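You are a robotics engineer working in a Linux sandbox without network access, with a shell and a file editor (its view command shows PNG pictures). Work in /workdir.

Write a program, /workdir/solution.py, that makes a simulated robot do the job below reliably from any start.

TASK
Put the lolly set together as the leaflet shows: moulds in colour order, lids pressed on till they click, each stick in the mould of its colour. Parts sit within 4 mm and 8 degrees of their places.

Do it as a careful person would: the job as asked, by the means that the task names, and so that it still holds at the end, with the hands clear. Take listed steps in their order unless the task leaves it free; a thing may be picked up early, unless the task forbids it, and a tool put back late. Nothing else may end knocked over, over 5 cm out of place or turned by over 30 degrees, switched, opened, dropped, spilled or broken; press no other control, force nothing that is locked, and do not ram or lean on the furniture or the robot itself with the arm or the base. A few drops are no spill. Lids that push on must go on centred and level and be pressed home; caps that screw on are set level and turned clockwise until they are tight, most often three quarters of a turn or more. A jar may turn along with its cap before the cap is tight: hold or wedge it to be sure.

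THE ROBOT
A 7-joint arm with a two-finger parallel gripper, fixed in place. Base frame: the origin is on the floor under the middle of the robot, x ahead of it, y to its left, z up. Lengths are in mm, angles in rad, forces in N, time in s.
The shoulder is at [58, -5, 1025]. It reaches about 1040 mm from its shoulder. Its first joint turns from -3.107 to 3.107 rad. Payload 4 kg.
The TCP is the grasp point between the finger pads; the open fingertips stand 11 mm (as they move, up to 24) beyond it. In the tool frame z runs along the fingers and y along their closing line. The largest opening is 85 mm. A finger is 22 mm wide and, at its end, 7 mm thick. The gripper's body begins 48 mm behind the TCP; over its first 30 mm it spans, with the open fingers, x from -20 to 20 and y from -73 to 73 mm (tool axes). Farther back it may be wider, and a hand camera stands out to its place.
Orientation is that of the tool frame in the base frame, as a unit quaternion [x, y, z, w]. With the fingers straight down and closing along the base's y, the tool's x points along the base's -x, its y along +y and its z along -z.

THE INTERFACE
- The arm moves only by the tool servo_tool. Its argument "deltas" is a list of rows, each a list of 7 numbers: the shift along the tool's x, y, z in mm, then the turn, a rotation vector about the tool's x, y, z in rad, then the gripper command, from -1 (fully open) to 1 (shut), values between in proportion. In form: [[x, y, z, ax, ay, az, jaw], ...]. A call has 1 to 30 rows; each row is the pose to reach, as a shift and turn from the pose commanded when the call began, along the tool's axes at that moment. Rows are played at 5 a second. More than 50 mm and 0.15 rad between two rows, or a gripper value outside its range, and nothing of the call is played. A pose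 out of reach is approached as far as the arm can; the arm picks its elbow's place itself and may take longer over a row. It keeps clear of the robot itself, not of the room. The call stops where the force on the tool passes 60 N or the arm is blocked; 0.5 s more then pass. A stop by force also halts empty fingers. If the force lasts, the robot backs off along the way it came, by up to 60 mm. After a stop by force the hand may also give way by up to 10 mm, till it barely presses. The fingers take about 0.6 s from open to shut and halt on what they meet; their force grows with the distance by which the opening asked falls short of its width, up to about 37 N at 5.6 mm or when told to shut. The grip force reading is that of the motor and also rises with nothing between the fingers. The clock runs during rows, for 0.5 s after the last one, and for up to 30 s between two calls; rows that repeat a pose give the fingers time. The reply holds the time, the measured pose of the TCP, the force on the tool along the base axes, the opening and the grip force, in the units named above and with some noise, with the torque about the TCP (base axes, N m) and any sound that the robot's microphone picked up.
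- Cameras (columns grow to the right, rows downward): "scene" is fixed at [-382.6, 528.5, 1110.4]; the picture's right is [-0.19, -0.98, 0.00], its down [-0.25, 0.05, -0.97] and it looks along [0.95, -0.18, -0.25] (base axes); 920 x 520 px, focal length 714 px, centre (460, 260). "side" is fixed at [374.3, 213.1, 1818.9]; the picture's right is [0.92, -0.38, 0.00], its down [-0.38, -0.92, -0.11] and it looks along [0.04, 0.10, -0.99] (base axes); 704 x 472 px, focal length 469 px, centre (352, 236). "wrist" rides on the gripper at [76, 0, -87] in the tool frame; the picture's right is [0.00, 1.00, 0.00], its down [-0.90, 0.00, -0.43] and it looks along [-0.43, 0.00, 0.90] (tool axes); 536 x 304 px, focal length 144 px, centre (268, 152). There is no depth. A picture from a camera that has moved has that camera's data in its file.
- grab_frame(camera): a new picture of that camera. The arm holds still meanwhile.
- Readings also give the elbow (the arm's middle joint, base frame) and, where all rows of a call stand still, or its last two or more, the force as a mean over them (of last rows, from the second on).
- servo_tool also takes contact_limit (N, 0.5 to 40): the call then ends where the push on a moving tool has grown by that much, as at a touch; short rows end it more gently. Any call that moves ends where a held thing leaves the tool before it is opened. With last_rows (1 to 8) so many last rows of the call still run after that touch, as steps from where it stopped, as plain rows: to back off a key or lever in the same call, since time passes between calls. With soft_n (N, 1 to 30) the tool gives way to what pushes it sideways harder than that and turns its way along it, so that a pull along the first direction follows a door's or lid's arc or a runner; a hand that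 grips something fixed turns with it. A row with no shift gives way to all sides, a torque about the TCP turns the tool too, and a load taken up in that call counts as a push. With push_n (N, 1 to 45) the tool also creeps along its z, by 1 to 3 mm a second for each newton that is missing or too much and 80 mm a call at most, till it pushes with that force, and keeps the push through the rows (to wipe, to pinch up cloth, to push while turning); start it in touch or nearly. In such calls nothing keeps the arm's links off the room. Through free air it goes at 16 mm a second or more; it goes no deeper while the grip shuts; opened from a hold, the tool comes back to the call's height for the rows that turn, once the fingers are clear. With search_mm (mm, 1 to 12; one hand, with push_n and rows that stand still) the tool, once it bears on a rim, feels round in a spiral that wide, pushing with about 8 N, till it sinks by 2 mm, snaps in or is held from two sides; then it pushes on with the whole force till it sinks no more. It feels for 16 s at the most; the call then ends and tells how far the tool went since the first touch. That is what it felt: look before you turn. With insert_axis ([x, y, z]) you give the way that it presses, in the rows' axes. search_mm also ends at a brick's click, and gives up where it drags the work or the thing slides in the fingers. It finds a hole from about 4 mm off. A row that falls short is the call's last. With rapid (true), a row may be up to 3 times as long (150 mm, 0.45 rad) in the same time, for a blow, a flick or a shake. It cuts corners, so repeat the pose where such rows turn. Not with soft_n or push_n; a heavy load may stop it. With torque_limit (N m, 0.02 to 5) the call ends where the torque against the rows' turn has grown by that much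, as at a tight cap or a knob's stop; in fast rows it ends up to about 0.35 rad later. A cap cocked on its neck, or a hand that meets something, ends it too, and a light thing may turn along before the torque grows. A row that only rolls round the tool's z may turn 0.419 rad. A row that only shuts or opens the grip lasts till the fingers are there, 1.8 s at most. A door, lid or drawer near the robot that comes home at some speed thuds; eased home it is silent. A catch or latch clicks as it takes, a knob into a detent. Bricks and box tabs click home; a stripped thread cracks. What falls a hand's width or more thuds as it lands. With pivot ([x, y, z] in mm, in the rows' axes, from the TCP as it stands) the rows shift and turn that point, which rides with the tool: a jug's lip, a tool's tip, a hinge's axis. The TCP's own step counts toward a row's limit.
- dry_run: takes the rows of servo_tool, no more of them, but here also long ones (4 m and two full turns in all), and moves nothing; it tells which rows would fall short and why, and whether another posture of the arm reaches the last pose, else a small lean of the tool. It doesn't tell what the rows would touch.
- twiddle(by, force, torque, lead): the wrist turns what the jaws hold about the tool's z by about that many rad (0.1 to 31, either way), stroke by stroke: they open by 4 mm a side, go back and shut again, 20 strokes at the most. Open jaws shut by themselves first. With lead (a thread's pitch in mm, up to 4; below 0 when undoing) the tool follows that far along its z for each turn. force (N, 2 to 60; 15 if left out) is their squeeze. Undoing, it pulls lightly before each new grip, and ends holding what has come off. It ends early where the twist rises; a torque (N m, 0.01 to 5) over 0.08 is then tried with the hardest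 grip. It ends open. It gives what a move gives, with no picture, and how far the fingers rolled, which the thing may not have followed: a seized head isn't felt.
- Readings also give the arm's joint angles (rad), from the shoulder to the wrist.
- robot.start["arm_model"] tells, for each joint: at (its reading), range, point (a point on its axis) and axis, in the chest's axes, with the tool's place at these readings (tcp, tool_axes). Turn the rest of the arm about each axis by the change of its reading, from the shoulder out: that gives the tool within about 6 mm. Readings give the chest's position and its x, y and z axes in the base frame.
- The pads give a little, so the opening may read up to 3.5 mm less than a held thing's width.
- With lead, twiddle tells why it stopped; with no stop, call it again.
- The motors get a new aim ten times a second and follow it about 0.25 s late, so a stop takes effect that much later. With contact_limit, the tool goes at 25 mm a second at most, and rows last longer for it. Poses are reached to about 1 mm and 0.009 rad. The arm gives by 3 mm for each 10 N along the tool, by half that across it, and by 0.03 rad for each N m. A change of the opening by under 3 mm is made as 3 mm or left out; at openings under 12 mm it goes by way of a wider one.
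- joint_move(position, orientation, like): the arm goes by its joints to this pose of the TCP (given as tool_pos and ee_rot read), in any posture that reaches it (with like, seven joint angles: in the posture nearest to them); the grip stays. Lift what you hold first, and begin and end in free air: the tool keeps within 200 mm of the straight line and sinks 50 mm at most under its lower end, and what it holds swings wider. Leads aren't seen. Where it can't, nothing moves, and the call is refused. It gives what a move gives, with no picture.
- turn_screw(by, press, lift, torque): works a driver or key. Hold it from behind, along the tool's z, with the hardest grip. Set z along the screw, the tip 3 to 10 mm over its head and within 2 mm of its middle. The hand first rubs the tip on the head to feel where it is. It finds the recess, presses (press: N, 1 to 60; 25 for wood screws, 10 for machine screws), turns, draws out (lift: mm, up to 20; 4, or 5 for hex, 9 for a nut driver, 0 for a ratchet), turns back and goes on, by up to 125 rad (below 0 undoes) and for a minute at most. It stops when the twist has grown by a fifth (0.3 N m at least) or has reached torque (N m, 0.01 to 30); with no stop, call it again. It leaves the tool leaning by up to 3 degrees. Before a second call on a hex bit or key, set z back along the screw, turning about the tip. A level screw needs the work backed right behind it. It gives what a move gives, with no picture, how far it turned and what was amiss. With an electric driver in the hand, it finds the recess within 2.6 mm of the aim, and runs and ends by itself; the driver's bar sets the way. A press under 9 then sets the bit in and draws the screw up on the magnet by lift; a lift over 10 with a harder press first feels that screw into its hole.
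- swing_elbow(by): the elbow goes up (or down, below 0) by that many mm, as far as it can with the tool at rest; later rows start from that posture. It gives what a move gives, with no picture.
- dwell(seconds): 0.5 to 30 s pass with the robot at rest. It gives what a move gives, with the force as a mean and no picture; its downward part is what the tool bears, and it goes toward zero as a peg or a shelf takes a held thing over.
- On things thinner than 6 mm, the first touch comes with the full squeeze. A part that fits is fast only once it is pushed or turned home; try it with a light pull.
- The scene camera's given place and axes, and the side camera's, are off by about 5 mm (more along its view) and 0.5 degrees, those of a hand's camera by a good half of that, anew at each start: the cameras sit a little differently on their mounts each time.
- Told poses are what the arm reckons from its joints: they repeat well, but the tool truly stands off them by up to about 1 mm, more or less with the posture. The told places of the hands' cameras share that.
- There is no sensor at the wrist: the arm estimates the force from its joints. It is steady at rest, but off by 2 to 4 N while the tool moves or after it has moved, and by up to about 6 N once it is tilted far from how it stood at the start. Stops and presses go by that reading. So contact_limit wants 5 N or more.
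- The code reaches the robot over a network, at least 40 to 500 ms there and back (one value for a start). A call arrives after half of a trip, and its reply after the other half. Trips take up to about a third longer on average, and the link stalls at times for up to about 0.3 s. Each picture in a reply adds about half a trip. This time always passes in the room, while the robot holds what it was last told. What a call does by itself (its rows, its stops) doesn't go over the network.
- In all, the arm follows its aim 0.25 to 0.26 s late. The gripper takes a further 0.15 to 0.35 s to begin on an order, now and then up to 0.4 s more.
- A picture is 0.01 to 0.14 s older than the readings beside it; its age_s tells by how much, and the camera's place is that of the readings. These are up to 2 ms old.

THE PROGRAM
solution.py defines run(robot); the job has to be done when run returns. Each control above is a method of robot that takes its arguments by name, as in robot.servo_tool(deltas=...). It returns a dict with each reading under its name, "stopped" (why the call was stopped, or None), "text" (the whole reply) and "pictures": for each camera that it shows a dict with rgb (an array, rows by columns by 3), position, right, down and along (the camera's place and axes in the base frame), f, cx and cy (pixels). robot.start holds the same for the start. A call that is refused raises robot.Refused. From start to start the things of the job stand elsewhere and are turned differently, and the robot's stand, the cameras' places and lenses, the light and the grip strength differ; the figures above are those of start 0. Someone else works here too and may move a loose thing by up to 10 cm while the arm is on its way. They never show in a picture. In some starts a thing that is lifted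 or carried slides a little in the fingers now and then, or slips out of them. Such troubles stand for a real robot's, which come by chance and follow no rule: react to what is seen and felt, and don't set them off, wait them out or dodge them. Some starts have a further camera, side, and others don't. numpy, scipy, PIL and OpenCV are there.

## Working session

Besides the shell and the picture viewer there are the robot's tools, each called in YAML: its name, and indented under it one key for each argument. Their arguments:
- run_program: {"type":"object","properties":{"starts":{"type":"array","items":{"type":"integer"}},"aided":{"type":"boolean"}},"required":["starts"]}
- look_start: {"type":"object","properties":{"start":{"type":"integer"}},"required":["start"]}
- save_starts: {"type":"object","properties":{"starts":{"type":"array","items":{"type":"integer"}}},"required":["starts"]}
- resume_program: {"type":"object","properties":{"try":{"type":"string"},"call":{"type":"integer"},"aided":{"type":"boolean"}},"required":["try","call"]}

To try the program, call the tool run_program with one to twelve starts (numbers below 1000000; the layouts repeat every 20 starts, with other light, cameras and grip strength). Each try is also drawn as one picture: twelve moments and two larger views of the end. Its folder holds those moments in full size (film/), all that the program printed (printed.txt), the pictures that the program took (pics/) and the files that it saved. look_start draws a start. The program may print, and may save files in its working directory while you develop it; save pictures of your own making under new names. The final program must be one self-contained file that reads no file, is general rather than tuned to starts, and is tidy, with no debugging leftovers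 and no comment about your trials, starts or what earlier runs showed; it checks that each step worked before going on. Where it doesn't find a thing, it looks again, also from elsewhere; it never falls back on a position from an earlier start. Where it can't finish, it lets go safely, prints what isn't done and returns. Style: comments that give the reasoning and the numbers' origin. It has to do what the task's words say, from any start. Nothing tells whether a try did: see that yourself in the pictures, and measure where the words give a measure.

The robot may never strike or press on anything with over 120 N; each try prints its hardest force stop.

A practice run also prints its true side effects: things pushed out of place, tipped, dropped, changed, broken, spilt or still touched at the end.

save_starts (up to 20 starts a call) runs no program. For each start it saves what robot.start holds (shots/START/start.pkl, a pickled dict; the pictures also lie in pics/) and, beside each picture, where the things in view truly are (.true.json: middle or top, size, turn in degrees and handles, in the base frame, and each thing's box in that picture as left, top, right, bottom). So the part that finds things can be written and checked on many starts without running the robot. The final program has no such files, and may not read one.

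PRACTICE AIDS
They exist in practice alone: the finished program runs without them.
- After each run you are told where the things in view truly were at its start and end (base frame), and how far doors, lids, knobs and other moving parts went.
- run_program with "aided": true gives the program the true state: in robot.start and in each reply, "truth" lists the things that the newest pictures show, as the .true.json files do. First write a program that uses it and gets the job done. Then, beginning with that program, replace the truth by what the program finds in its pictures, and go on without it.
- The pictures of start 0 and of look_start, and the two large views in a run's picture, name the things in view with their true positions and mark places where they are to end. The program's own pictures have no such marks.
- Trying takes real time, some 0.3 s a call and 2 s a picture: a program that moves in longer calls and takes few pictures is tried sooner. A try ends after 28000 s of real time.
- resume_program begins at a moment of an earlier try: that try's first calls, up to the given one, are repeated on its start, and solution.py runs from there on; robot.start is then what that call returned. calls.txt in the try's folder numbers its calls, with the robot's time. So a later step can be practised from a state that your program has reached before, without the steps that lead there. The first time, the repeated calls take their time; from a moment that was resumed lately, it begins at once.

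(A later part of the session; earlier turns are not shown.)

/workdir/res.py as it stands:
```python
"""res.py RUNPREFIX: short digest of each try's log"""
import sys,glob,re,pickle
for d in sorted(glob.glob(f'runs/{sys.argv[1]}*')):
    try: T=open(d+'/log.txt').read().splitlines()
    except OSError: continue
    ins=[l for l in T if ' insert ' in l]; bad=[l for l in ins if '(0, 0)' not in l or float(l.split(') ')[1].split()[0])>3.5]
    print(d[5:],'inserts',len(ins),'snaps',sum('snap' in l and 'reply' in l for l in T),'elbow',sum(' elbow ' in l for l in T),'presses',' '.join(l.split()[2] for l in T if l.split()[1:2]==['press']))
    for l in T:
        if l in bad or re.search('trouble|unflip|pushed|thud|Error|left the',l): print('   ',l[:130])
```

```bash
cd /workdir && cat src/a_geom.py src/c_vision.py src/d_arm.py
```

```text
from collections import namedtuple
from contextlib import suppress
from copy import copy
from functools import lru_cache
from itertools import product

import cv2
import numpy as np
from scipy import fft, ndimage
from scipy.spatial import ConvexHull
from scipy.spatial.transform import Rotation

# ----------------------------------------------------------------------------
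# Poses: 4 x 4 matrices, in mm and rad
# ----------------------------------------------------------------------------

UP = np.array([0.0, 0.0, 1.0])
norm = np.linalg.norm


def pose(rot=None, pos=(0, 0, 0)):
    out = np.eye(4)
    if rot is not None:
        out[:3, :3] = rot
    out[:3, 3] = pos
    return out


def shift(x, y, z):
    return pose(pos=(x, y, z))


def turn(x, y, z):
    return pose(cv2.Rodrigues(np.array([x, y, z], float))[0])


def nudge(six):
    """The pose made of a shift (first three) and a rotation vector (last three)."""
    return pose(cv2.Rodrigues(np.array(six[3:6], float))[0], six[:3])


def rotvec(a):
    return Rotation.from_matrix(a[:3, :3]).as_rotvec()


def inverse(a):
    return pose(a[:3, :3].T, -a[:3, :3].T @ a[:3, 3])


def carry(a, points):
    return np.asarray(points, float) @ a[:3, :3].T + a[:3, 3]


def raised(a, height):
    return shift(0, 0, height) @ a


def at_height(a, height):
    return raised(a, height - a[2, 3])


def wrap(angle):
    return (angle + np.pi) % (2 * np.pi) - np.pi


def yaw_of(a):
    return np.arctan2(a[1, 0], a[0, 0])


def tilt_of(a):
    return np.arccos(np.clip(a[2, 2], -1, 1))


def flat_pose(x, y, z, yaw):
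    return shift(x, y, z) @ turn(0, 0, yaw)


HALF_TURN = turn(0, 0, np.pi)
FINGERS_DOWN = turn(0, np.pi, 0)


def hand_pose(pos, heading, lean=(0, 0, 0)):
    """Fingers down with the camera looking toward `heading`, then leaned (base axes)."""
    return shift(*pos) @ turn(*lean) @ turn(0, 0, heading) @ FINGERS_DOWN


def heading_and_lean(tool):
    """The reverse of hand_pose."""
    axis = np.cross(-UP, tool[:3, 2])
    lean = axis / max(norm(axis), 1e-9) * np.arctan2(norm(axis), -tool[2, 2])
    return yaw_of(turn(*-lean) @ tool @ FINGERS_DOWN), lean


# ----------------------------------------------------------------------------
# Pictures of the hand camera, and matching shapes to them
# ----------------------------------------------------------------------------

# Left to right in the leaflet, with the rack's dark badge at the front.
COLOURS = ("red", "orange", "yellow", "green", "blue")
# Hue range (degrees) and least saturation. Wood has hue 33 and saturation 0.3 to 0.5.
HUES = {"red": (-20, 15, 0.42), "orange": (15, 38, 0.58), "yellow": (41, 68, 0.36),
        "green": (80, 150, 0.28), "blue": (200, 235, 0.36)}
GREY, WOOD, HAND = 5, 6, 7


def white_balance(rgb):
    """Gains that make the many near-grey things of the room grey."""
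    pixels, gain = rgb[::2, ::2].reshape(-1, 3).astype(float), np.ones(3)
    pixels = pixels[(pixels.max(1) > 80) & (pixels.max(1) < 245)]
    for limit in (0.25, 0.15, 0.1, 0.07):
        now = pixels * gain
        mean = pixels[np.ptp(now, axis=1) < limit * now.max(1)].mean(0)
        gain = mean.mean() / mean
    return gain


def camera_pose(picture):
    return pose(np.array([picture[axis] for axis in ("right", "down", "along")]).T, picture["position"])


class View:
    """One picture, each pixel labelled. `mount` is the camera's pose on the tool,
    and `load` are the bodies of what the hand holds."""

    def __init__(self, picture, gain, tool, width, mount, load):
        self.tool = tool
        self.focal, self.centre = picture["f"], np.array([picture["cx"], picture["cy"]]) - 0.5
        rgb = (picture["rgb"] * gain).astype(np.float32)
        self.size = np.array(rgb.shape[1::-1])
        self.whiteness = np.log(rgb.min(2) + 10)
        smooth = cv2.GaussianBlur(rgb, (0, 0), 0.6)
        # Brightness, red against green, yellow against blue.
        self.tones = smooth @ np.array([[0.58, 0.71, 0.41], [0.58, -0.71, 0.41], [0.58, 0, -0.82]], np.float32)
        hue, saturation, value = cv2.split(cv2.cvtColor(smooth / 255, cv2.COLOR_RGB2HSV))
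        hue = (hue + 30) % 360 - 30
        self.label = np.full(hue.shape, GREY, np.uint8)
        self.label[(hue > 15) & (hue < 50) & (saturation > 0.17)] = WOOD
        for index, colour in enumerate(COLOURS):
            low, high, least = HUES[colour]
            self.label[(hue >= low) & (hue < high) & (saturation > least) & (value * saturation > 0.06)] = index
        self.fingers = hand_solids(round(width * 2) / 2)[:7]  # the rest is behind the camera
        self.hand = self.fingers + load
        self.set_mount(mount)

    def set_mount(self, mount):
        self.eye = self.tool @ mount
        self.back = inverse(self.eye)
        covered = np.zeros(self.label.shape, np.uint8)
        for solid in self.hand:
            outline = self.pixels(carry(self.tool, solid.corners))
            cv2.fillConvexPoly(covered, cv2.convexHull(np.round(outline).astype(np.int32)), 1)
        covered = cv2.dilate(covered, np.ones((5, 5))) > 0
        self.framed = np.pad(np.where(covered, np.uint8(HAND), self.label), 1, constant_values=HAND)

    def project(self, local):
        return local[..., :2] / np.maximum(local[..., 2:], 5.0) * self.focal + self.centre

    def pixels(self, points):
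        return self.project(carry(self.back, points))

    def labels(self, points):
        """The label at each point's pixel; HAND where the hand or the frame hides it."""
        uv = np.clip(np.round(self.pixels(points)), -1, self.size).astype(np.int32) + 1
        return self.framed[uv[..., 1], uv[..., 0]]

    def on_plane(self, uv, height):
        """Where the pixels' sight lines meet a level plane."""
        rays = np.c_[(np.asarray(uv) - self.centre) / self.focal, np.ones(len(uv))] @ self.eye[:3, :3].T
        return self.eye[:3, 3] + rays * ((height - self.eye[2, 3]) / np.minimum(rays[:, 2:], -1e-3))


def sample(image, uv, how=cv2.INTER_LINEAR):
    return cv2.remap(image, uv.astype(np.float32), None, how, borderMode=cv2.BORDER_REPLICATE)


def hidden(eye, points, bodies):
    """Which points are behind any of the (pose, solids) bodies."""
    result = np.zeros(len(points), bool)
    if not len(points):
        return result
    middle = points.mean(0)
    spread, ray = norm(points - middle, axis=1).max(), middle - eye
    for place, solids in bodies:
        back = inverse(place)
        for solid in solids:
            centre = carry(place, solid.middle) - eye
            nearest = ray * np.clip(centre @ ray / (ray @ ray), 0, 1)
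            if norm(centre - nearest) < solid.radius + spread:
                result |= solid.hides(carry(back, eye), carry(back, points))
    return result


def find_edges(shape, label, view, place, others, reach):
    """For each edge point in sight, the likeliest edge across it within `reach` pixels.
    Returns the points, their image normals, the edges' pixels, strengths and weights."""
    eye = view.eye[:3, 3]
    sight = carry(inverse(place), eye) - shape.points
    sight /= norm(sight, axis=1)[:, None]
    one, two = (sight * shape.face1).sum(1), (sight * shape.face2).sum(1)
    outline = one * two < 0
    index = np.flatnonzero(outline | (shape.crease & (np.minimum(one, two) > 0.15)))
    local = view.back @ place
    uv = view.project(carry(local, shape.points[index]))
    keep = ((uv > 3) & (uv < view.size - 4)).all(1) & (carry(local, shape.points[index])[:, 2] > 25)
    keep &= ~hidden(eye, carry(place, shape.points[index]),
                    [(place, shape.solids), (view.tool, view.hand), *others])
    index, uv = index[keep], uv[keep]
    if len(index) < 3:
        return None
    along = view.project(carry(local, shape.points[index] + shape.along[index])) - uv
    scale = np.maximum(norm(along, axis=1), 1e-6)
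    along /= scale[:, None]
    normal = along[:, ::-1] * [1, -1]
    normal *= np.where(((uv - view.project(carry(local, shape.inside[index]))) * normal).sum(1) < 0, -1, 1)[:, None]

    steps = np.arange(-np.ceil(reach) - 2, np.ceil(reach) + 2.1, 0.5)
    line = uv[:, None] + normal[:, None] * steps[:, None]
    profile = sum(sample(view.tones, line + along[:, None] * side) for side in (-1, 0, 1)) / 3
    slope = profile[:, 2:] - profile[:, :-2]
    coloured, mark = label < GREY, shape.mark[index, None]
    # Shadows and highlights hug a coloured thing's outline, so go mostly by colour there.
    strength = norm(slope * [0.4 if coloured else 1, 1.5, 1.5], axis=2)
    strength = np.where(mark, np.maximum(slope[..., 0], 0), strength)
    own = (sample(view.label, line, cv2.INTER_NEAREST) == label).astype(float)
    inner = (own[:, :-6] + own[:, 1:-5]) / 2
    outer = (own[:, 6:] + own[:, 5:-1]) / 2
    gate = 0.2 + 0.8 * inner * (np.where(mark, 1, 1 - outer) if coloured else 1)
    left, middle, right = strength[:, 1:-3], strength[:, 2:-2], strength[:, 3:-1]
    steps = steps[3:-3]
    merit = np.where((middle >= left) & (middle > right), np.sqrt(middle) * gate, 0) * np.exp(-(steps / reach) ** 2)
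    best = np.arange(len(index)), merit.argmax(1)
    bend = np.minimum(left[best] - 2 * middle[best] + right[best], -1e-6)
    offset = steps[best[1]] + 0.25 * np.clip((left[best] - right[best]) / bend, -1, 1)
    # Grain gives slopes up to about 4 grey levels a pixel; 14 is a plain edge.
    firm = np.clip((middle[best] - 4) / 10, 0, 1) * gate[best] * (merit[best] > 0)
    return shape.points[index], normal, uv + normal * offset[:, None], firm, np.minimum(scale, 1.0)


class Fit:
    """Moves a shape until its edges lie on those of the pictures.

    `place(x, view)` gives the shape's pose for the numbers x, which start at 0 and
    are expected within `spread`. `support` is the share of edges that were met.
    """

    def __init__(self, shape, label, views, place, spread, others=(), reaches=(4, 3, 2, 1.5, 1.2)):
        spread = np.array(spread, float)
        self.x, self.support, self.seen, self.sigma = np.zeros(len(spread)), 0.0, 0.0, spread
        for reach in reaches:
            found = [(v, find_edges(shape, label, v, place(self.x, v), others, reach)) for v in views]
            found = [(v, edges) for v, edges in found if edges]
            if not found:
                return
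            firm, weight = (np.concatenate([edges[k] for _, edges in found]) for k in (3, 4))

            def misses(x):
                return np.concatenate([
                    ((v.project(carry(v.back @ place(x, v), points)) - target) * normal).sum(1)
                    for v, (points, normal, target, _, _) in found])

            miss = misses(self.x)
            slopes = np.array([(misses(self.x + step) - miss) * 100 for step in np.diag(spread / 100)]).T
            move = np.zeros(len(spread))
            for width in (reach, reach / 2, reach / 3):
                # Neighbouring points err together, so each counts as good to 0.7 pixel only.
                trust = firm * weight / (1 + ((miss + slopes @ move) / width) ** 2) ** 2 / 0.7 ** 2
                normal_matrix = slopes.T @ (slopes * trust[:, None]) + np.eye(len(spread))
                move = -np.linalg.solve(normal_matrix, slopes.T @ (trust * miss) + self.x / spread)
            self.x = self.x + move * spread
            self.miss = miss + slopes @ move
            self.seen = weight.sum()
            self.support = (firm * weight * np.exp(-(self.miss / 0.8) ** 2)).sum() / self.seen
            self.sigma = np.sqrt(np.diag(np.linalg.inv(normal_matrix))) * spread


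def fit_pose(shape, label, views, start, spread, others=(), reaches=(4, 3, 2, 1.5, 1.2)):
    """Fit a thing at rest. `spread` is (sideways, height, tilt, yaw), in the base's axes."""
    def place(x, _=None):
        return shift(*start[:3, 3]) @ nudge(x) @ pose(start[:3, :3])

    side, height, tilt, yaw = spread
    fit = Fit(shape, label, views, place, (side, side, height, tilt, tilt, yaw), others, reaches)
    fit.pose = place(fit.x)
    return fit


# ----------------------------------------------------------------------------
# The arm
# ----------------------------------------------------------------------------

class Trouble(Exception):
    """A step did not go as planned; the caller looks again and tries anew."""


class Kinematics:
    """The arm with its elbow up, which is how it likes to stand."""

    def __init__(self, start):
        model = start["arm_model"]
        points = np.array(model["point"], float)
        self.shoulder = np.array(start["chest position"]) + [*points[0, :2], points[1, 2]]
        self.upper = norm(points[3] - points[1])
        self.fore = norm(points[5] - points[3])
        self.hand = norm(np.array(model["tcp"]) - points[5])

    def bearing(self, pos):
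        return np.arctan2(pos[..., 1] - self.shoulder[1], pos[..., 0] - self.shoulder[0])

    def around(self, bearing, radius, z):
        return np.array([self.shoulder[0] + radius * np.cos(bearing),
                         self.shoulder[1] + radius * np.sin(bearing), z])

    def stance(self, pos, lean):
        """The hand at pos, leaning outward, with the camera on its far side."""
        bearing = self.bearing(pos)
        return hand_pose(pos, bearing + np.pi, np.array([np.sin(bearing), -np.cos(bearing), 0]) * lean)

    def posture(self, tools):
        """For one pose or many: the length left to stretch, and the last three joints
        (the forearm's twist, the wrist's bend, the hand's roll)."""
        fingers = tools[..., :3, 2]
        wrist = tools[..., :3, 3] - self.hand * fingers - self.shoulder
        span, level = norm(wrist, axis=-1), norm(wrist[..., :2], axis=-1)
        at_wrist = np.arccos(np.clip(
            (self.fore ** 2 + span ** 2 - self.upper ** 2) / (2 * self.fore * span), -1, 1))
        slope = (np.arctan2(wrist[..., 2], level) - at_wrist)[..., None]
        outward = wrist * [1, 1, 0] / level[..., None]
        forearm = outward * np.cos(slope) + UP * np.sin(slope)
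        under = outward * np.sin(slope) - UP * np.cos(slope)
        twist = np.arctan2((fingers * np.cross(UP, outward)).sum(-1), (fingers * under).sum(-1))
        bend = np.arccos(np.clip((forearm * fingers).sum(-1), -1, 1))
        hinge = np.cross(fingers, forearm)
        roll = -np.arctan2((hinge * tools[..., :3, 0]).sum(-1), (hinge * tools[..., :3, 1]).sum(-1))
        return self.upper + self.fore - span, abs(twist), bend, roll

    def reaches(self, tools):
        """The wrist bends to 2.04 rad and rolls to 3.05; keep off both, off the tightly
        folded elbow, and off the straight wrist, where the arm may flip over."""
        slack, twist, bend, roll = self.posture(tools)
        return ((slack > 10) & (slack < 420) & (bend > 0.4 + 0.15 * twist) & (bend < 1.95)
                & (twist < 1.45) & (abs(roll) < 2.65 - 0.5 * twist))

    def within_reach(self, tool):
        """The pose, drawn in, pushed out or leaned back as far as the arm needs it."""
        for _ in range(100):
            slack, twist, bend, _ = self.posture(tool)
            bearing = self.bearing(tool[:3, 3])
            outward = np.array([np.cos(bearing), np.sin(bearing), 0])
            if not 7 < slack < 440 or bend > 1.97:
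                tool = shift(*outward * (3 if slack >= 440 else -3)) @ tool
            elif bend < 0.36 + 0.15 * twist or twist > 1.5:
                tool = pose(turn(*np.cross(UP, outward) * 0.02)[:3, :3] @ tool[:3, :3], tool[:3, 3])
            else:
                break
        return tool


def jaw_command(width):
    """Opening against command, as the gripper's own readings give it."""
    return float(np.interp(width, [0, 8.3, 17.3, 30.1, 41.9, 64.0, 85.1],
                           [1, 0.8, 0.6, 0.3, 0, -0.5, -1]))


def between(start, end, step=35.0, angle=0.13):
    """Even steps from start (left out) to end; the rows' limits are 50 mm and 0.15 rad."""
    delta = inverse(start) @ end
    six = np.r_[delta[:3, 3], rotvec(delta)]
    count = int(max(norm(six[:3]) / step, norm(six[3:]) / angle) - 1e-6) + 1
    return [start @ nudge(six * k / count) for k in range(1, count + 1)]


class Arm:
    """Absolute moves on top of servo_tool, whose rows count from the commanded pose.
    `at` is the measured pose and `aim` the best guess at the commanded one."""

    def __init__(self, robot):
        self.robot = robot
        self.kin = Kinematics(robot.start)
        self.heard = ""
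        self.take(robot.start)
        self.aim = self.at.copy()
        self.jaw = jaw_command(self.width)

    def take(self, reply):
        self.reply = reply
        self.at = pose(Rotation.from_quat(reply["ee_rot"]).as_matrix(), reply["tool_pos"])
        self.width = reply["gripper_width"]
        self.force = np.array(reply.get("mean force", reply["force"]), float)
        self.listen(reply)

    def listen(self, reply):
        self.heard += "".join(line for line in reply.get("text", "").splitlines() if line.startswith("heard"))

    def play(self, poses, **options):
        """Run through the poses; returns why the arm stopped early, or None."""
        poses = list(poses)
        while poses:
            back, rows = inverse(self.aim), []
            for target in poses[:30]:
                step = back @ target
                if rows and norm(rotvec(step)) > 2.8:  # a rotation vector flips at pi
                    break
                rows.append([*step[:3, 3], *rotvec(step), self.jaw])
            self.take(self.robot.servo_tool(deltas=np.array(rows).tolist(), **options))
            line, poses = [self.aim] + poses[:len(rows)], poses[len(rows):]
            why = self.reply["stopped"] or ("out of reach" if "out of reach" in self.reply["text"] else None)
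            if why:
                self.aim = self.stop_on(line) if "row's line" in why else self.at.copy()
                return why
            self.aim = line[-1]
        return None

    def stop_on(self, line):
        """After a touch the commanded pose lies on the rows' line, beside the tool."""
        fine = [p for a, b in zip(line, line[1:]) for p in between(a, b, 0.2, 0.01)]
        return min(fine, key=lambda p: norm(p[:3, 3] - self.at[:3, 3]))

    def fly(self, poses):
        """A move through free air, at whose end the arm stands still."""
        why = self.play(poses + poses[-1:])
        if why:
            raise Trouble(f"the arm stopped on its way: {why}")
        # Friction leaves the tool about 0.4 mm off its aim at random. What is left
        # over after several moves is an error in the guess, and is taken out of it.
        off = inverse(self.aim) @ self.at
        share = 0.3 if norm(off[:3, 3]) < 2 and norm(rotvec(off)) < 0.015 else 1.0
        self.aim = self.aim @ nudge(np.r_[off[:3, 3], rotvec(off)] * share)

    def line(self, target, step=25.0):
        self.fly(between(self.aim, target, step))

    def feel(self, target, step=4.0, limit=6.0):
        """Toward the target until something pushes back; tells whether it did."""
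        why = self.play(between(self.aim, target, step), contact_limit=limit)
        if why and "force" not in why:
            raise Trouble(f"the arm stopped: {why}")
        return bool(why)

    def set_jaw(self, width):
        self.jaw = jaw_command(width)
        self.play([self.aim])

    def across(self, start, end, bulge=0.0, step=35.0):
        """Poses from start to end, both included, bent aside by the bulge. The hand turns
        the way round that the last joint allows."""
        kin = self.kin
        (head0, lean0), (head1, lean1) = heading_and_lean(start), heading_and_lean(end)
        roll0, roll1 = kin.posture(start)[3], kin.posture(end)[3]
        joint = self.reply["joint angles"][6]
        if abs(joint) > 2.5:  # near its ends only the joint itself tells which end it is
            roll0 = joint + wrap(roll0 - joint)
        rough = roll1 - roll0 + wrap(kin.bearing(end[:3, 3]) - kin.bearing(start[:3, 3]))
        swing = rough + wrap(head1 - head0 - rough)
        length = norm((end - start)[:2, 3]) + 2 * norm(bulge)
        count = int(max(length / step, np.hypot(swing, norm(lean1 - lean0)) / 0.13)) + 1
        return [hand_pose(start[:3, 3] * (1 - s) + end[:3, 3] * s + bulge * min(1, 4 * s, 4 - 4 * s),
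                          head0 + swing * s, lean0 * (1 - s) + lean1 * s) for s in np.arange(count + 1) / count]

    def path(self, stations, heights):
        """Rows through the stations at those heights, going straight up and down at the ends."""
        level = [at_height(tool, height) for tool, height in zip(stations, heights)]
        poses = stations[:1]
        for corner in level + stations[-1:]:
            for here in between(poses[-1], corner, 35.0, 0.145) if not np.allclose(poses[-1], corner) else ():
                poses = poses + between(poses[-1], self.kin.within_reach(here), 45.0, 0.145)
        return poses[1:] or stations[-1:]

    def fly_high(self, end, height):
        """For ways high above everything, which need no check."""
        stations = self.across(self.aim, end)
        self.fly(self.path(stations, [height] * len(stations)))
        self.raise_elbow()

    def raise_elbow(self):
        """Left to itself the elbow drifts aside, move by move, till the arm flips over."""
        wrist = self.at[:3, 3] - self.kin.hand * self.at[:3, 2]
        aside = np.cross(UP, wrist - self.kin.shoulder)
        if abs((self.reply["elbow"] - self.kin.shoulder) @ aside) > 70 * norm(aside):
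            self.take(self.robot.swing_elbow(by=300))
            LOG('elbow', np.array(self.reply["joint angles"]), (inverse(self.aim) @ self.at)[:3, 3])
            self.aim = self.at.copy()

    def flipped(self):
        """Whether shoulder or wrist are bent the other way than Kinematics reckons."""
        joints = self.reply["joint angles"]
        return joints[5] < 0 or abs(joints[2]) > 2

    def unflip(self, tool):
        like = [self.kin.bearing(tool[:3, 3]), 0.3, 0.0, 1.5, 0.0, *self.kin.posture(tool)[2:]]
        self.take(self.robot.joint_move(position=tool[:3, 3].tolist(), like=[float(angle) for angle in like],
                                        orientation=Rotation.from_matrix(tool[:3, :3]).as_quat().tolist()))
        LOG('unflip', np.array(self.reply["joint angles"]))
        self.aim = self.at.copy()
```

```bash
cd /workdir && ls runs | grep 018; python res.py 018_start26 | head -30; python res.py 018_start28 | head -60
```

```text
018_start20
018_start21
018_start26
018_start27
018_start28
018_start30
018_start36
018_start37
018_start26 inserts 2 snaps 0 elbow 46 presses 
    83   reply None ['heard: thud']
    84 trouble there is no place for the yellow mould
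    115 trouble there is no place for the yellow mould
    137 trouble there is no place for the yellow mould
    158 trouble there is no place for the yellow mould
    188 trouble there is no place for the yellow mould
    209 trouble there is no place for the yellow mould
    230 trouble there is no place for the yellow mould
    261 trouble there is no place for the yellow mould
    282 trouble there is no place for the yellow mould
    303 trouble there is no place for the yellow mould
    335 trouble there is no place for the yellow mould
    356 trouble there is no place for the yellow mould
    378 trouble there is no place for the yellow mould
    409 trouble there is no place for the yellow mould
    430 trouble there is no place for the yellow mould
    452 trouble there is no place for the yellow mould
    474 trouble there is no place for the yellow mould
    495 trouble there is no place for the yellow mould
    517 trouble there is no place for the yellow mould
    539 trouble there is no place for the yellow mould
    560 trouble there is no place for the yellow mould
    582 trouble there is no place for the yellow mould
    603 trouble there is no place for the yellow mould
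    625 trouble there is no place for the yellow mould
    647 trouble there is no place for the yellow mould
    669 trouble there is no place for the yellow mould
    690 trouble there is no place for the yellow mould
    712 trouble there is no place for the yellow mould
018_start28 inserts 172 snaps 5 elbow 19 presses 14 14 14 14 14 24
    90   reply stopped in row 5: the held thing left the tool; the commanded pose is now the measured one []
    90 trouble the arm stopped on its way: stopped in row 5: the held thing left the tool; the commanded pose is now the measured one
    327 insert red stick (0, 0) 65.0 [-0.7 -1.1  0.7] 16.0
    332 insert red stick (0, 0) 65.0 [-1.9 -1.3 -0.6] 16.0
    337 insert red stick (0.7, 0) 64.5 [-0.4 -1.  -0.5] 16.0
    342 insert red stick (-0.7, 0) 64.6 [-1.3 -0.3  0.4] 16.0
    347 insert red stick (0, 0.8) 64.8 [-0.7  0.2  0.7] 16.0
    354 insert red stick (0, -0.8) 31.7 [-1.1 -0.5  0.7] 28.0
    359 insert red stick (1.3, 0) 31.4 [-1.5  0.8  1. ] 28.0
    364 insert red stick (-1.3, 0) 31.6 [-0.8  0.8  0.7] 28.0
    369 insert red stick (0, 0) 31.4 [-1.2  0.5  0.2] 28.0
    370 trouble the red stick does not go in
    395 insert red stick (0, 0) 31.2 [-1.4  0.5  1.2] 29.0
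    400 insert red stick (0, 0) 31.1 [-1.3  0.9  1.7] 29.0
    405 insert red stick (0.7, 0) 31.2 [-1.5  0.9  1.5] 29.0
    410 insert red stick (-0.7, 0) 31.0 [0.  1.1 1.7] 29.0
    415 insert red stick (0, 0.8) 30.9 [-0.5  0.6  0.8] 29.0
    420 insert red stick (0, -0.8) 31.0 [-0.1  1.3  0.3] 29.0
    425 insert red stick (1.3, 0) 30.9 [-0.8  1.1  0.8] 29.0
    430 insert red stick (-1.3, 0) 31.1 [-0.6  0.3  0.1] 29.0
    435 insert red stick (0, 0) 30.9 [ 0.5 -0.1  0.5] 29.0
    436 trouble the red stick does not go in
    462 insert red stick (0, 0) 30.8 [0.1 0.  1.3] 29.0
    467 insert red stick (0, 0) 30.8 [-0.5 -0.3  1.2] 29.0
    472 insert red stick (0.7, 0) 30.7 [-1.1 -0.1  0.5] 29.0
    477 insert red stick (-0.7, 0) 30.5 [-0.9 -0.9  0.3] 29.0
    482 insert red stick (0, 0.8) 30.5 [-0.8  0.4  1.4] 29.0
    487 insert red stick (0, -0.8) 30.7 [-0.7  0.9  0.7] 29.0
    492 insert red stick (1.3, 0) 30.5 [-0.2  0.2  1.5] 29.0
    497 insert red stick (-1.3, 0) 30.6 [-0.1  1.4 -0.7] 29.0
    502 insert red stick (0, 0) 30.2 [-0.3  0.4  2.4] 29.0
    503 trouble the red stick does not go in
    529 insert red stick (0, 0) 30.7 [-0.4  0.4  0.6] 29.0
    534 insert red stick (0, 0) 30.5 [-0.4  0.   1. ] 29.0
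    539 insert red stick (0.7, 0) 30.7 [0.3 0.4 0.7] 29.0
    544 insert red stick (-0.7, 0) 30.4 [ 0.4  0.4 -0.1] 29.0
    549 insert red stick (0, 0.8) 30.6 [-0.7  0.6  1.1] 29.0
    554 insert red stick (0, -0.8) 30.4 [-0.4  0.2  0.9] 29.0
    559 insert red stick (1.3, 0) 30.2 [-1.   0.9  0. ] 29.0
    564 insert red stick (-1.3, 0) 30.2 [-1.4  1.9 -0.2] 29.0
    569 insert red stick (0, 0) 30.2 [-0.9  0.   0.2] 29.0
    570 trouble the red stick does not go in
    595 insert red stick (0, 0) 30.1 [-1.8  0.6  1. ] 29.0
    601 insert red stick (0, 0) 29.9 [-0.9 -1.4  0.1] 29.0
    606 insert red stick (0.7, 0) 30.3 [-1.9 -0.2  0.5] 29.0
    611 insert red stick (-0.7, 0) 30.1 [-1.2  1.3 -0.2] 29.0
    616 insert red stick (0, 0.8) 30.1 [-0.2 -0.2  0.3] 29.0
    621 insert red stick (0, -0.8) 29.9 [-0.3  0.1 -0.5] 29.0
    626 insert red stick (1.3, 0) 29.7 [-0.8 -0.1  0.3] 29.0
    631 insert red stick (-1.3, 0) 29.9 [-1.5  0.3  0.9] 29.0
    636 insert red stick (0, 0) 29.9 [-1.5  0.8 -0.8] 28.0
    637 trouble the red stick does not go in
    657   reply stopped in row 6: the held thing left the tool; the commanded pose is now the measured one ['heard: thud']
    657 trouble the arm stopped on its way: stopped in row 6: the held thing left the tool; the commanded pose is now the measured one
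    718 insert red stick (0, 0) 59.8 [-1.2  0.4  0.5] 45.0
    724 insert red stick (0, 0) 60.1 [-0.6  1.4  0.4] 45.0
    729 insert red stick (0.7, 0) 59.4 [-2.1  1.6  0.6] 45.0
    734 insert red stick (-0.7, 0) 60.8 [-0.7  1.3  1.2] 45.0
    739 insert red stick (0, 0.8) 60.0 [-0.5  0.4  0.3] 45.0Exception ignored on flushing sys.stdout:
BrokenPipeError: [Errno 32] Broken pipe
```

```bash
cd /workdir && awk '$1>=150 && $1<=345' runs/018_start28/log.txt | grep -v ' gone \| hand ' | cut -c1-150 | head -90
```

```text
157 rack  2 sup 0.40 seen 94 x [-0.68 -0.32  0.63  0.    0.    0.    0.    0.    0.    0.  ]
157 base red mould 2 sup 0.65 seen 107 x [-0.88  1.1  -0.14 -0.01 -0.01 -0.  ]
159 insert lid (0, 0) -0.1 [-1.5 -0.4  2.6] 0.0
160   reply stopped in row 5: the force on the tool changed by as much as was asked; the commanded pose now lies on the row's line, as far along as th
160 press 14 [-1.5 -0.6 -0.2] -0.4 heard: snap
164 confirm lid 1 sup 0.90 seen 90 x [-0.09  0.04 -0.48  0.02  0.01 -0.  ]
169 confirm lid 1 sup 0.93 seen 90 x [-0.09 -0.36 -1.09 -0.   -0.01 -0.  ]
176 rack  2 sup 0.79 seen 59 x [-0.4  -0.79  0.55  0.    0.    0.    0.    0.    0.   -0.  ]
176 base orange mould 2 sup 0.51 seen 108 x [-0.55 -0.15 -0.04 -0.   -0.    0.  ]
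178 insert lid (0, 0) -0.3 [-1.4 -0.5  2.8] 0.0
179   reply stopped in row 5: the force on the tool changed by as much as was asked; the commanded pose now lies on the row's line, as far along as th
179 press 14 [-1.7 -1.1  1.6] 0.1 heard: snap
183 confirm lid 1 sup 0.96 seen 91 x [ 0.62  0.7  -0.23 -0.01 -0.01  0.  ]
189 confirm lid 1 sup 0.81 seen 91 x [ 0.42  0.99 -0.12 -0.   -0.   -0.  ]
197 rack  2 sup 0.56 seen 43 x [-0.84 -0.58  0.38  0.    0.    0.    0.   -0.    0.    0.  ]
197 base yellow mould 2 sup 0.69 seen 110 x [-0.38  0.37 -0.06 -0.   -0.   -0.01]
199 insert lid (0, 0) -0.1 [-1.1 -1.   2.8] 9.0
200   reply stopped in row 5: the force on the tool changed by as much as was asked; the commanded pose now lies on the row's line, as far along as th
200 press 14 [-0.9 -1.  -0.2] -0.4 heard: snap
204 confirm lid 1 sup 0.98 seen 92 x [ 0.26  0.43 -0.47 -0.01 -0.    0.  ]
210 confirm lid 1 sup 0.94 seen 79 x [ 0.61  0.51  0.16  0.01 -0.   -0.  ]
216 elbow [ 0.2  0.9  0.2  1.2 -0.2  1.1 -2.4] [-0.5  0.4 -0.1]
219 rack  2 sup 0.48 seen 209 x [-0.52 -0.25 -0.59  0.    0.    0.   -0.    0.    0.    0.  ]
219 base green mould 2 sup 0.53 seen 80 x [-0.08 -0.12  0.06  0.    0.   -0.01]
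221 insert lid (0, 0) 0.2 [-1.6  0.7  4.2] 0.0
222   reply stopped in row 6: the force on the tool changed by as much as was asked; the commanded pose now lies on the row's line, as far along as th
222 press 14 [-1.4  0.7 -0.5] -0.7 heard: snap
226 confirm lid 1 sup 0.96 seen 79 x [ 0.5   0.51 -0.47  0.   -0.   -0.  ]
229 confirm orange stick 1 sup 0.58 seen 25 x [ 0.3   0.54 -0.15 -0.01  0.   -0.  ]
237 rack  1 sup 0.52 seen 88 x [-0.13 -0.35 -0.33  0.    0.   -0.   -0.    0.    0.    0.  ]
237 base lid 1 sup 0.87 seen 37 x [-0.24 -0.37  0.02  0.    0.    0.  ]
239 insert orange stick (0, 0) -0.6 [-0.9  0.5  1.1] 16.0
242 confirm orange stick 1 sup 0.48 seen 25 x [ 0.44  0.62 -0.34 -0.01  0.01 -0.  ]
245 confirm green stick 1 sup 0.87 seen 28 x [ 0.04  0.44 -0.3  -0.01  0.01  0.01]
255 rack  1 sup 0.57 seen 88 x [-1.05 -1.34 -3.65  0.    0.   -0.   -0.    0.    0.    0.  ]
255 base lid 1 sup 0.78 seen 50 x [-0.1  -0.39  0.03  0.    0.   -0.  ]
257 insert green stick (0, 0) -1.6 [-0.2 -0.5  0.4] 9.0
260 confirm green stick 1 sup 0.64 seen 27 x [ 0.42  0.35 -0.4  -0.01  0.01  0.  ]
264 elbow [-0.1  0.8 -0.2  1.3 -0.2  1.2  1.9] [ 0.3 -0.2  0.2]
266 confirm lid 1 sup 0.93 seen 70 x [-0.06  0.91 -0.15 -0.01  0.01 -0.01]
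273 rack  2 sup 0.66 seen 63 x [-0.76 -0.29  0.13  0.    0.    0.    0.   -0.    0.    0.  ]
273 base blue mould 2 sup 0.71 seen 74 x [-0.54 -0.68 -0.04  0.   -0.    0.  ]
275 insert lid (0, 0) -0.4 [-1.4  0.2  1.7] 24.0
276 press 14 [-2.1  0.1  1.7] -1.1 
278   reply stopped in row 9: the force on the tool changed by as much as was asked; the commanded pose now lies on the row's line, as far along as th
278 press 24 [-1.2  0.4  0.2] 0.3 heard: snap
282 confirm lid 1 sup 0.91 seen 70 x [ 0.13  0.02  0.17 -0.    0.    0.  ]
285 confirm orange stick 1 sup 0.55 seen 31 x [-0.23  0.03 -0.16 -0.01  0.   -0.01]
292 rack  1 sup 0.75 seen 132 x [-0.08  0.06 -0.43  0.    0.    0.   -0.    0.    0.    0.  ]
292 base lid 1 sup 0.82 seen 59 x [-0.29 -0.08  0.04 -0.    0.    0.  ]
294 insert orange stick (0, 0) -0.6 [-0.8  0.5  0.9] 0.0
297 confirm orange stick 1 sup 0.55 seen 30 x [ 0.3   0.58 -0.33 -0.01  0.01 -0.  ]
300 confirm green stick 1 sup 0.83 seen 30 x [-0.08  0.01 -0.35 -0.01  0.01 -0.01]
307 rack  1 sup 0.75 seen 124 x [-1.08 -0.62 -2.18  0.    0.    0.   -0.   -0.    0.    0.  ]
307 base lid 1 sup 0.77 seen 58 x [-0.26 -0.33  0.04 -0.    0.   -0.  ]
309 insert green stick (0, 0) -0.6 [-0.5 -0.6  3.7] 0.0
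313 confirm green stick 1 sup 0.83 seen 30 x [-0.39 -0.54 -0.26 -0.    0.01 -0.01]
316 confirm red stick 1 sup 0.86 seen 33 x [-1.32 -0.28  0.03 -0.02  0.   -0.02]
325 rack  1 sup 0.61 seen 78 x [-0.01 -0.64  0.72  0.    0.   -0.    0.    0.    0.    0.  ]
325 base lid 1 sup 0.38 seen 37 x [-2.87  2.49  0.   -0.   -0.    0.01]
327 insert red stick (0, 0) 65.0 [-0.7 -1.1  0.7] 16.0
330 rack  1 sup 0.61 seen 82 x [ 0.31 -0.78 -1.77  0.   -0.   -0.   -0.    0.    0.    0.  ]
330 base lid 1 sup 0.44 seen 38 x [ 0.47  0.57 -0.   -0.   -0.   -0.01]
332 insert red stick (0, 0) 65.0 [-1.9 -1.3 -0.6] 16.0
335 rack  1 sup 0.57 seen 85 x [ 0.22 -0.61 -1.19  0.   -0.   -0.   -0.   -0.   -0.   -0.  ]
335 base lid 1 sup 0.43 seen 38 x [-0.    0.05  0.   -0.    0.   -0.  ]
337 insert red stick (0.7, 0) 64.5 [-0.4 -1.  -0.5] 16.0
340 rack  1 sup 0.68 seen 79 x [ 0.12 -0.81 -1.45  0.01 -0.   -0.   -0.    0.    0.    0.  ]
340 base lid 1 sup 0.43 seen 39 x [-0.02 -0.09  0.    0.   -0.   -0.01]
342 insert red stick (-0.7, 0) 64.6 [-1.3 -0.3  0.4] 16.0
345 rack  1 sup 0.66 seen 85 x [ 0.02  0.22  0.33 -0.   -0.    0.    0.    0.   -0.   -0.  ]
345 base lid 1 sup 0.41 seen 37 x [-0.09  0.05  0.   -0.    0.    0.  ]
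```

```bash
cd /workdir && python cl.py 018_start28 0 345 'lid' | grep -B1 "^      " | grep -v '^--' | cut -c1-150 | head -70; python cl.py 018_start28 0 345 'rack' | grep -B1 "^      " | grep -v '^--' | cut -c1-150 | head -30
```

```text
0 start   [ 430.9 -159.4 1087.4] z[0.0, 0.0, -1.0] w85 F[0. 0. 0.]  
      ('drip lid', (566, 63, 755), -152, 0) 
      ('drip lid', (651, -79, 755), 8, 0) 
      ('drip lid', (669, 54, 755), -50, 0) 
      ('drip lid', (838, 61, 755), 50, 0) 
      ('drip lid', (741, 3, 755), -111, 0)
154 servo 5  [650.7 -79.9 814.7] z[0.0, 0.0, -1.0] w53 F[-1. -0.  0.]  
      ('drip lid', (651, -80, 800), 9, 0)
155 servo 30  [484.3 381.4 877. ] z[-0.0, -0.0, -1.0] w53 F[-1. -0. -0.]  
      ('drip lid', (484, 381, 862), 113, 0)
158 servo 3  [483.8 382.2 869.2] z[-0.0, -0.0, -1.0] w53 F[-1.  0.  0.]  
      ('drip lid', (484, 382, 854), 113, 0)
159 servo 7 6 [484.5 382.7 855.1] z[-0.0, -0.0, -1.0] w53 F[-2. -0.  3.]  
      ('drip lid', (485, 383, 840), 113, 0)
174 servo 5  [566.6  62.3 814.8] z[0.0, -0.0, -1.0] w53 F[-1.  1.  0.]  
      ('drip lid', (567, 63, 801), -152, 1)
175 servo 26  [503.9 333.  877.2] z[-0.0, 0.0, -1.0] w53 F[-0.  1. -0.]  
      ('drip lid', (504, 333, 863), -67, 0)
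177 servo 3  [503.5 333.9 868.5] z[-0.0, 0.0, -1.0] w53 F[-0. -0.  0.]  
      ('drip lid', (504, 334, 854), -67, 0)
178 servo 7 6 [504.  333.8 854.7] z[-0.0, -0.0, -1.0] w53 F[-1. -0.  3.]  
      ('drip lid', (504, 334, 840), -67, 0)
194 servo 5  [739.6   0.1 816.3] z[0.06, 0.14, -0.99] w53 F[-0.  1.  1.]  
      ('drip lid', (740, 2, 800), -111, 0)
195 servo 25  [670.7 255.9 825.2] z[0.06, -0.06, -1.0] w53 F[-2. -1.  0.]  
      ('drip lid', (672, 256, 809), 49, 10)
196 servo 12  [522.6 287.  878.7] z[0.06, -0.15, -0.99] w53 F[-1.  0.  0.]  
      ('drip lid', (523, 285, 862), 113, 0)
198 servo 3  [522.6 286.7 870.7] z[0.06, -0.15, -0.99] w53 F[-1. -0.  0.]  
      ('drip lid', (523, 285, 854), 113, 0)
199 servo 7 6 [522.9 286.9 856.7] z[0.06, -0.15, -0.99] w53 F[-1. -1.  3.]  
      ('drip lid', (523, 285, 840), 113, 0)
215 servo 5  [668.7  52.9 819.4] z[-0.0, -0.0, -1.0] w29 F[-2.  0. -0.]  
      ('drip lid', (669, 53, 801), -50, 0)
217 servo 26  [565.7 238.  888.1] z[0.0, -0.0, -1.0] w29 F[-2. -0.  0.]  
      ('drip lid', (566, 238, 869), 105, 0)
218 servo 3  [544.2 237.2 879.8] z[0.0, -0.0, -1.0] w29 F[-2.  1.  0.]  
      ('drip lid', (544, 237, 861), 113, 0)
220 servo 2  [544.7 235.7 871.6] z[0.0, -0.0, -1.0] w29 F[-2.  1.  0.]  
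      ('drip lid', (545, 236, 853), 113, 0)
221 servo 6 6 [544.7 235.9 858.9] z[0.0, -0.0, -1.0] w29 F[-2.  1.  4.]  
      ('drip lid', (545, 236, 840), 113, 0)
271 servo 5  [832.5  56.1 816.2] z[0.26, 0.31, -0.91] w53 F[-1.  0. -0.]  
      ('drip lid', (837, 62, 800), 50, 0)
272 servo 27  [567.  182.6 878.1] z[-0.15, 0.37, -0.91] w53 F[-1.  1. -0.]  
      ('drip lid', (564, 189, 861), 113, 0)
274 servo 2  [567.5 182.6 869.9] z[-0.16, 0.37, -0.91] w53 F[-1.  1. -0.]  
      ('drip lid', (565, 189, 854), 113, 0)
275 servo 6 6 [567.1 182.2 856.9] z[-0.15, 0.37, -0.91] w53 F[-1.  0.  2.]  
      ('drip lid', (565, 189, 840), 113, 0)
277 servo 2  [566.5 182.6 858. ] z[-0.16, 0.38, -0.91] w53 F[-1.  0.  0.]  
      ('drip lid', (564, 189, 842), 113, 0)
305 servo 6  [483.7 382.1 960.4] z[0.0, 0.0, -1.0] w12 F[-1. -1.  0.]  
      ('drip lid', (484, 381, 839), 113, 0)
322 servo 29  [484.7 380.1 962.9] z[0.0, 0.0, -1.0] w12 F[-1.  1. -0.]  
      ('drip lid', (498, 331, 841), -67, 10) 
      ('drip lid', (479, 390, 838), 113, 16)
0 start   [ 430.9 -159.4 1087.4] z[0.0, 0.0, -1.0] w85 F[0. 0. 0.]  
      ('lolly rack', (524, 285, 773), -67, 0)
```

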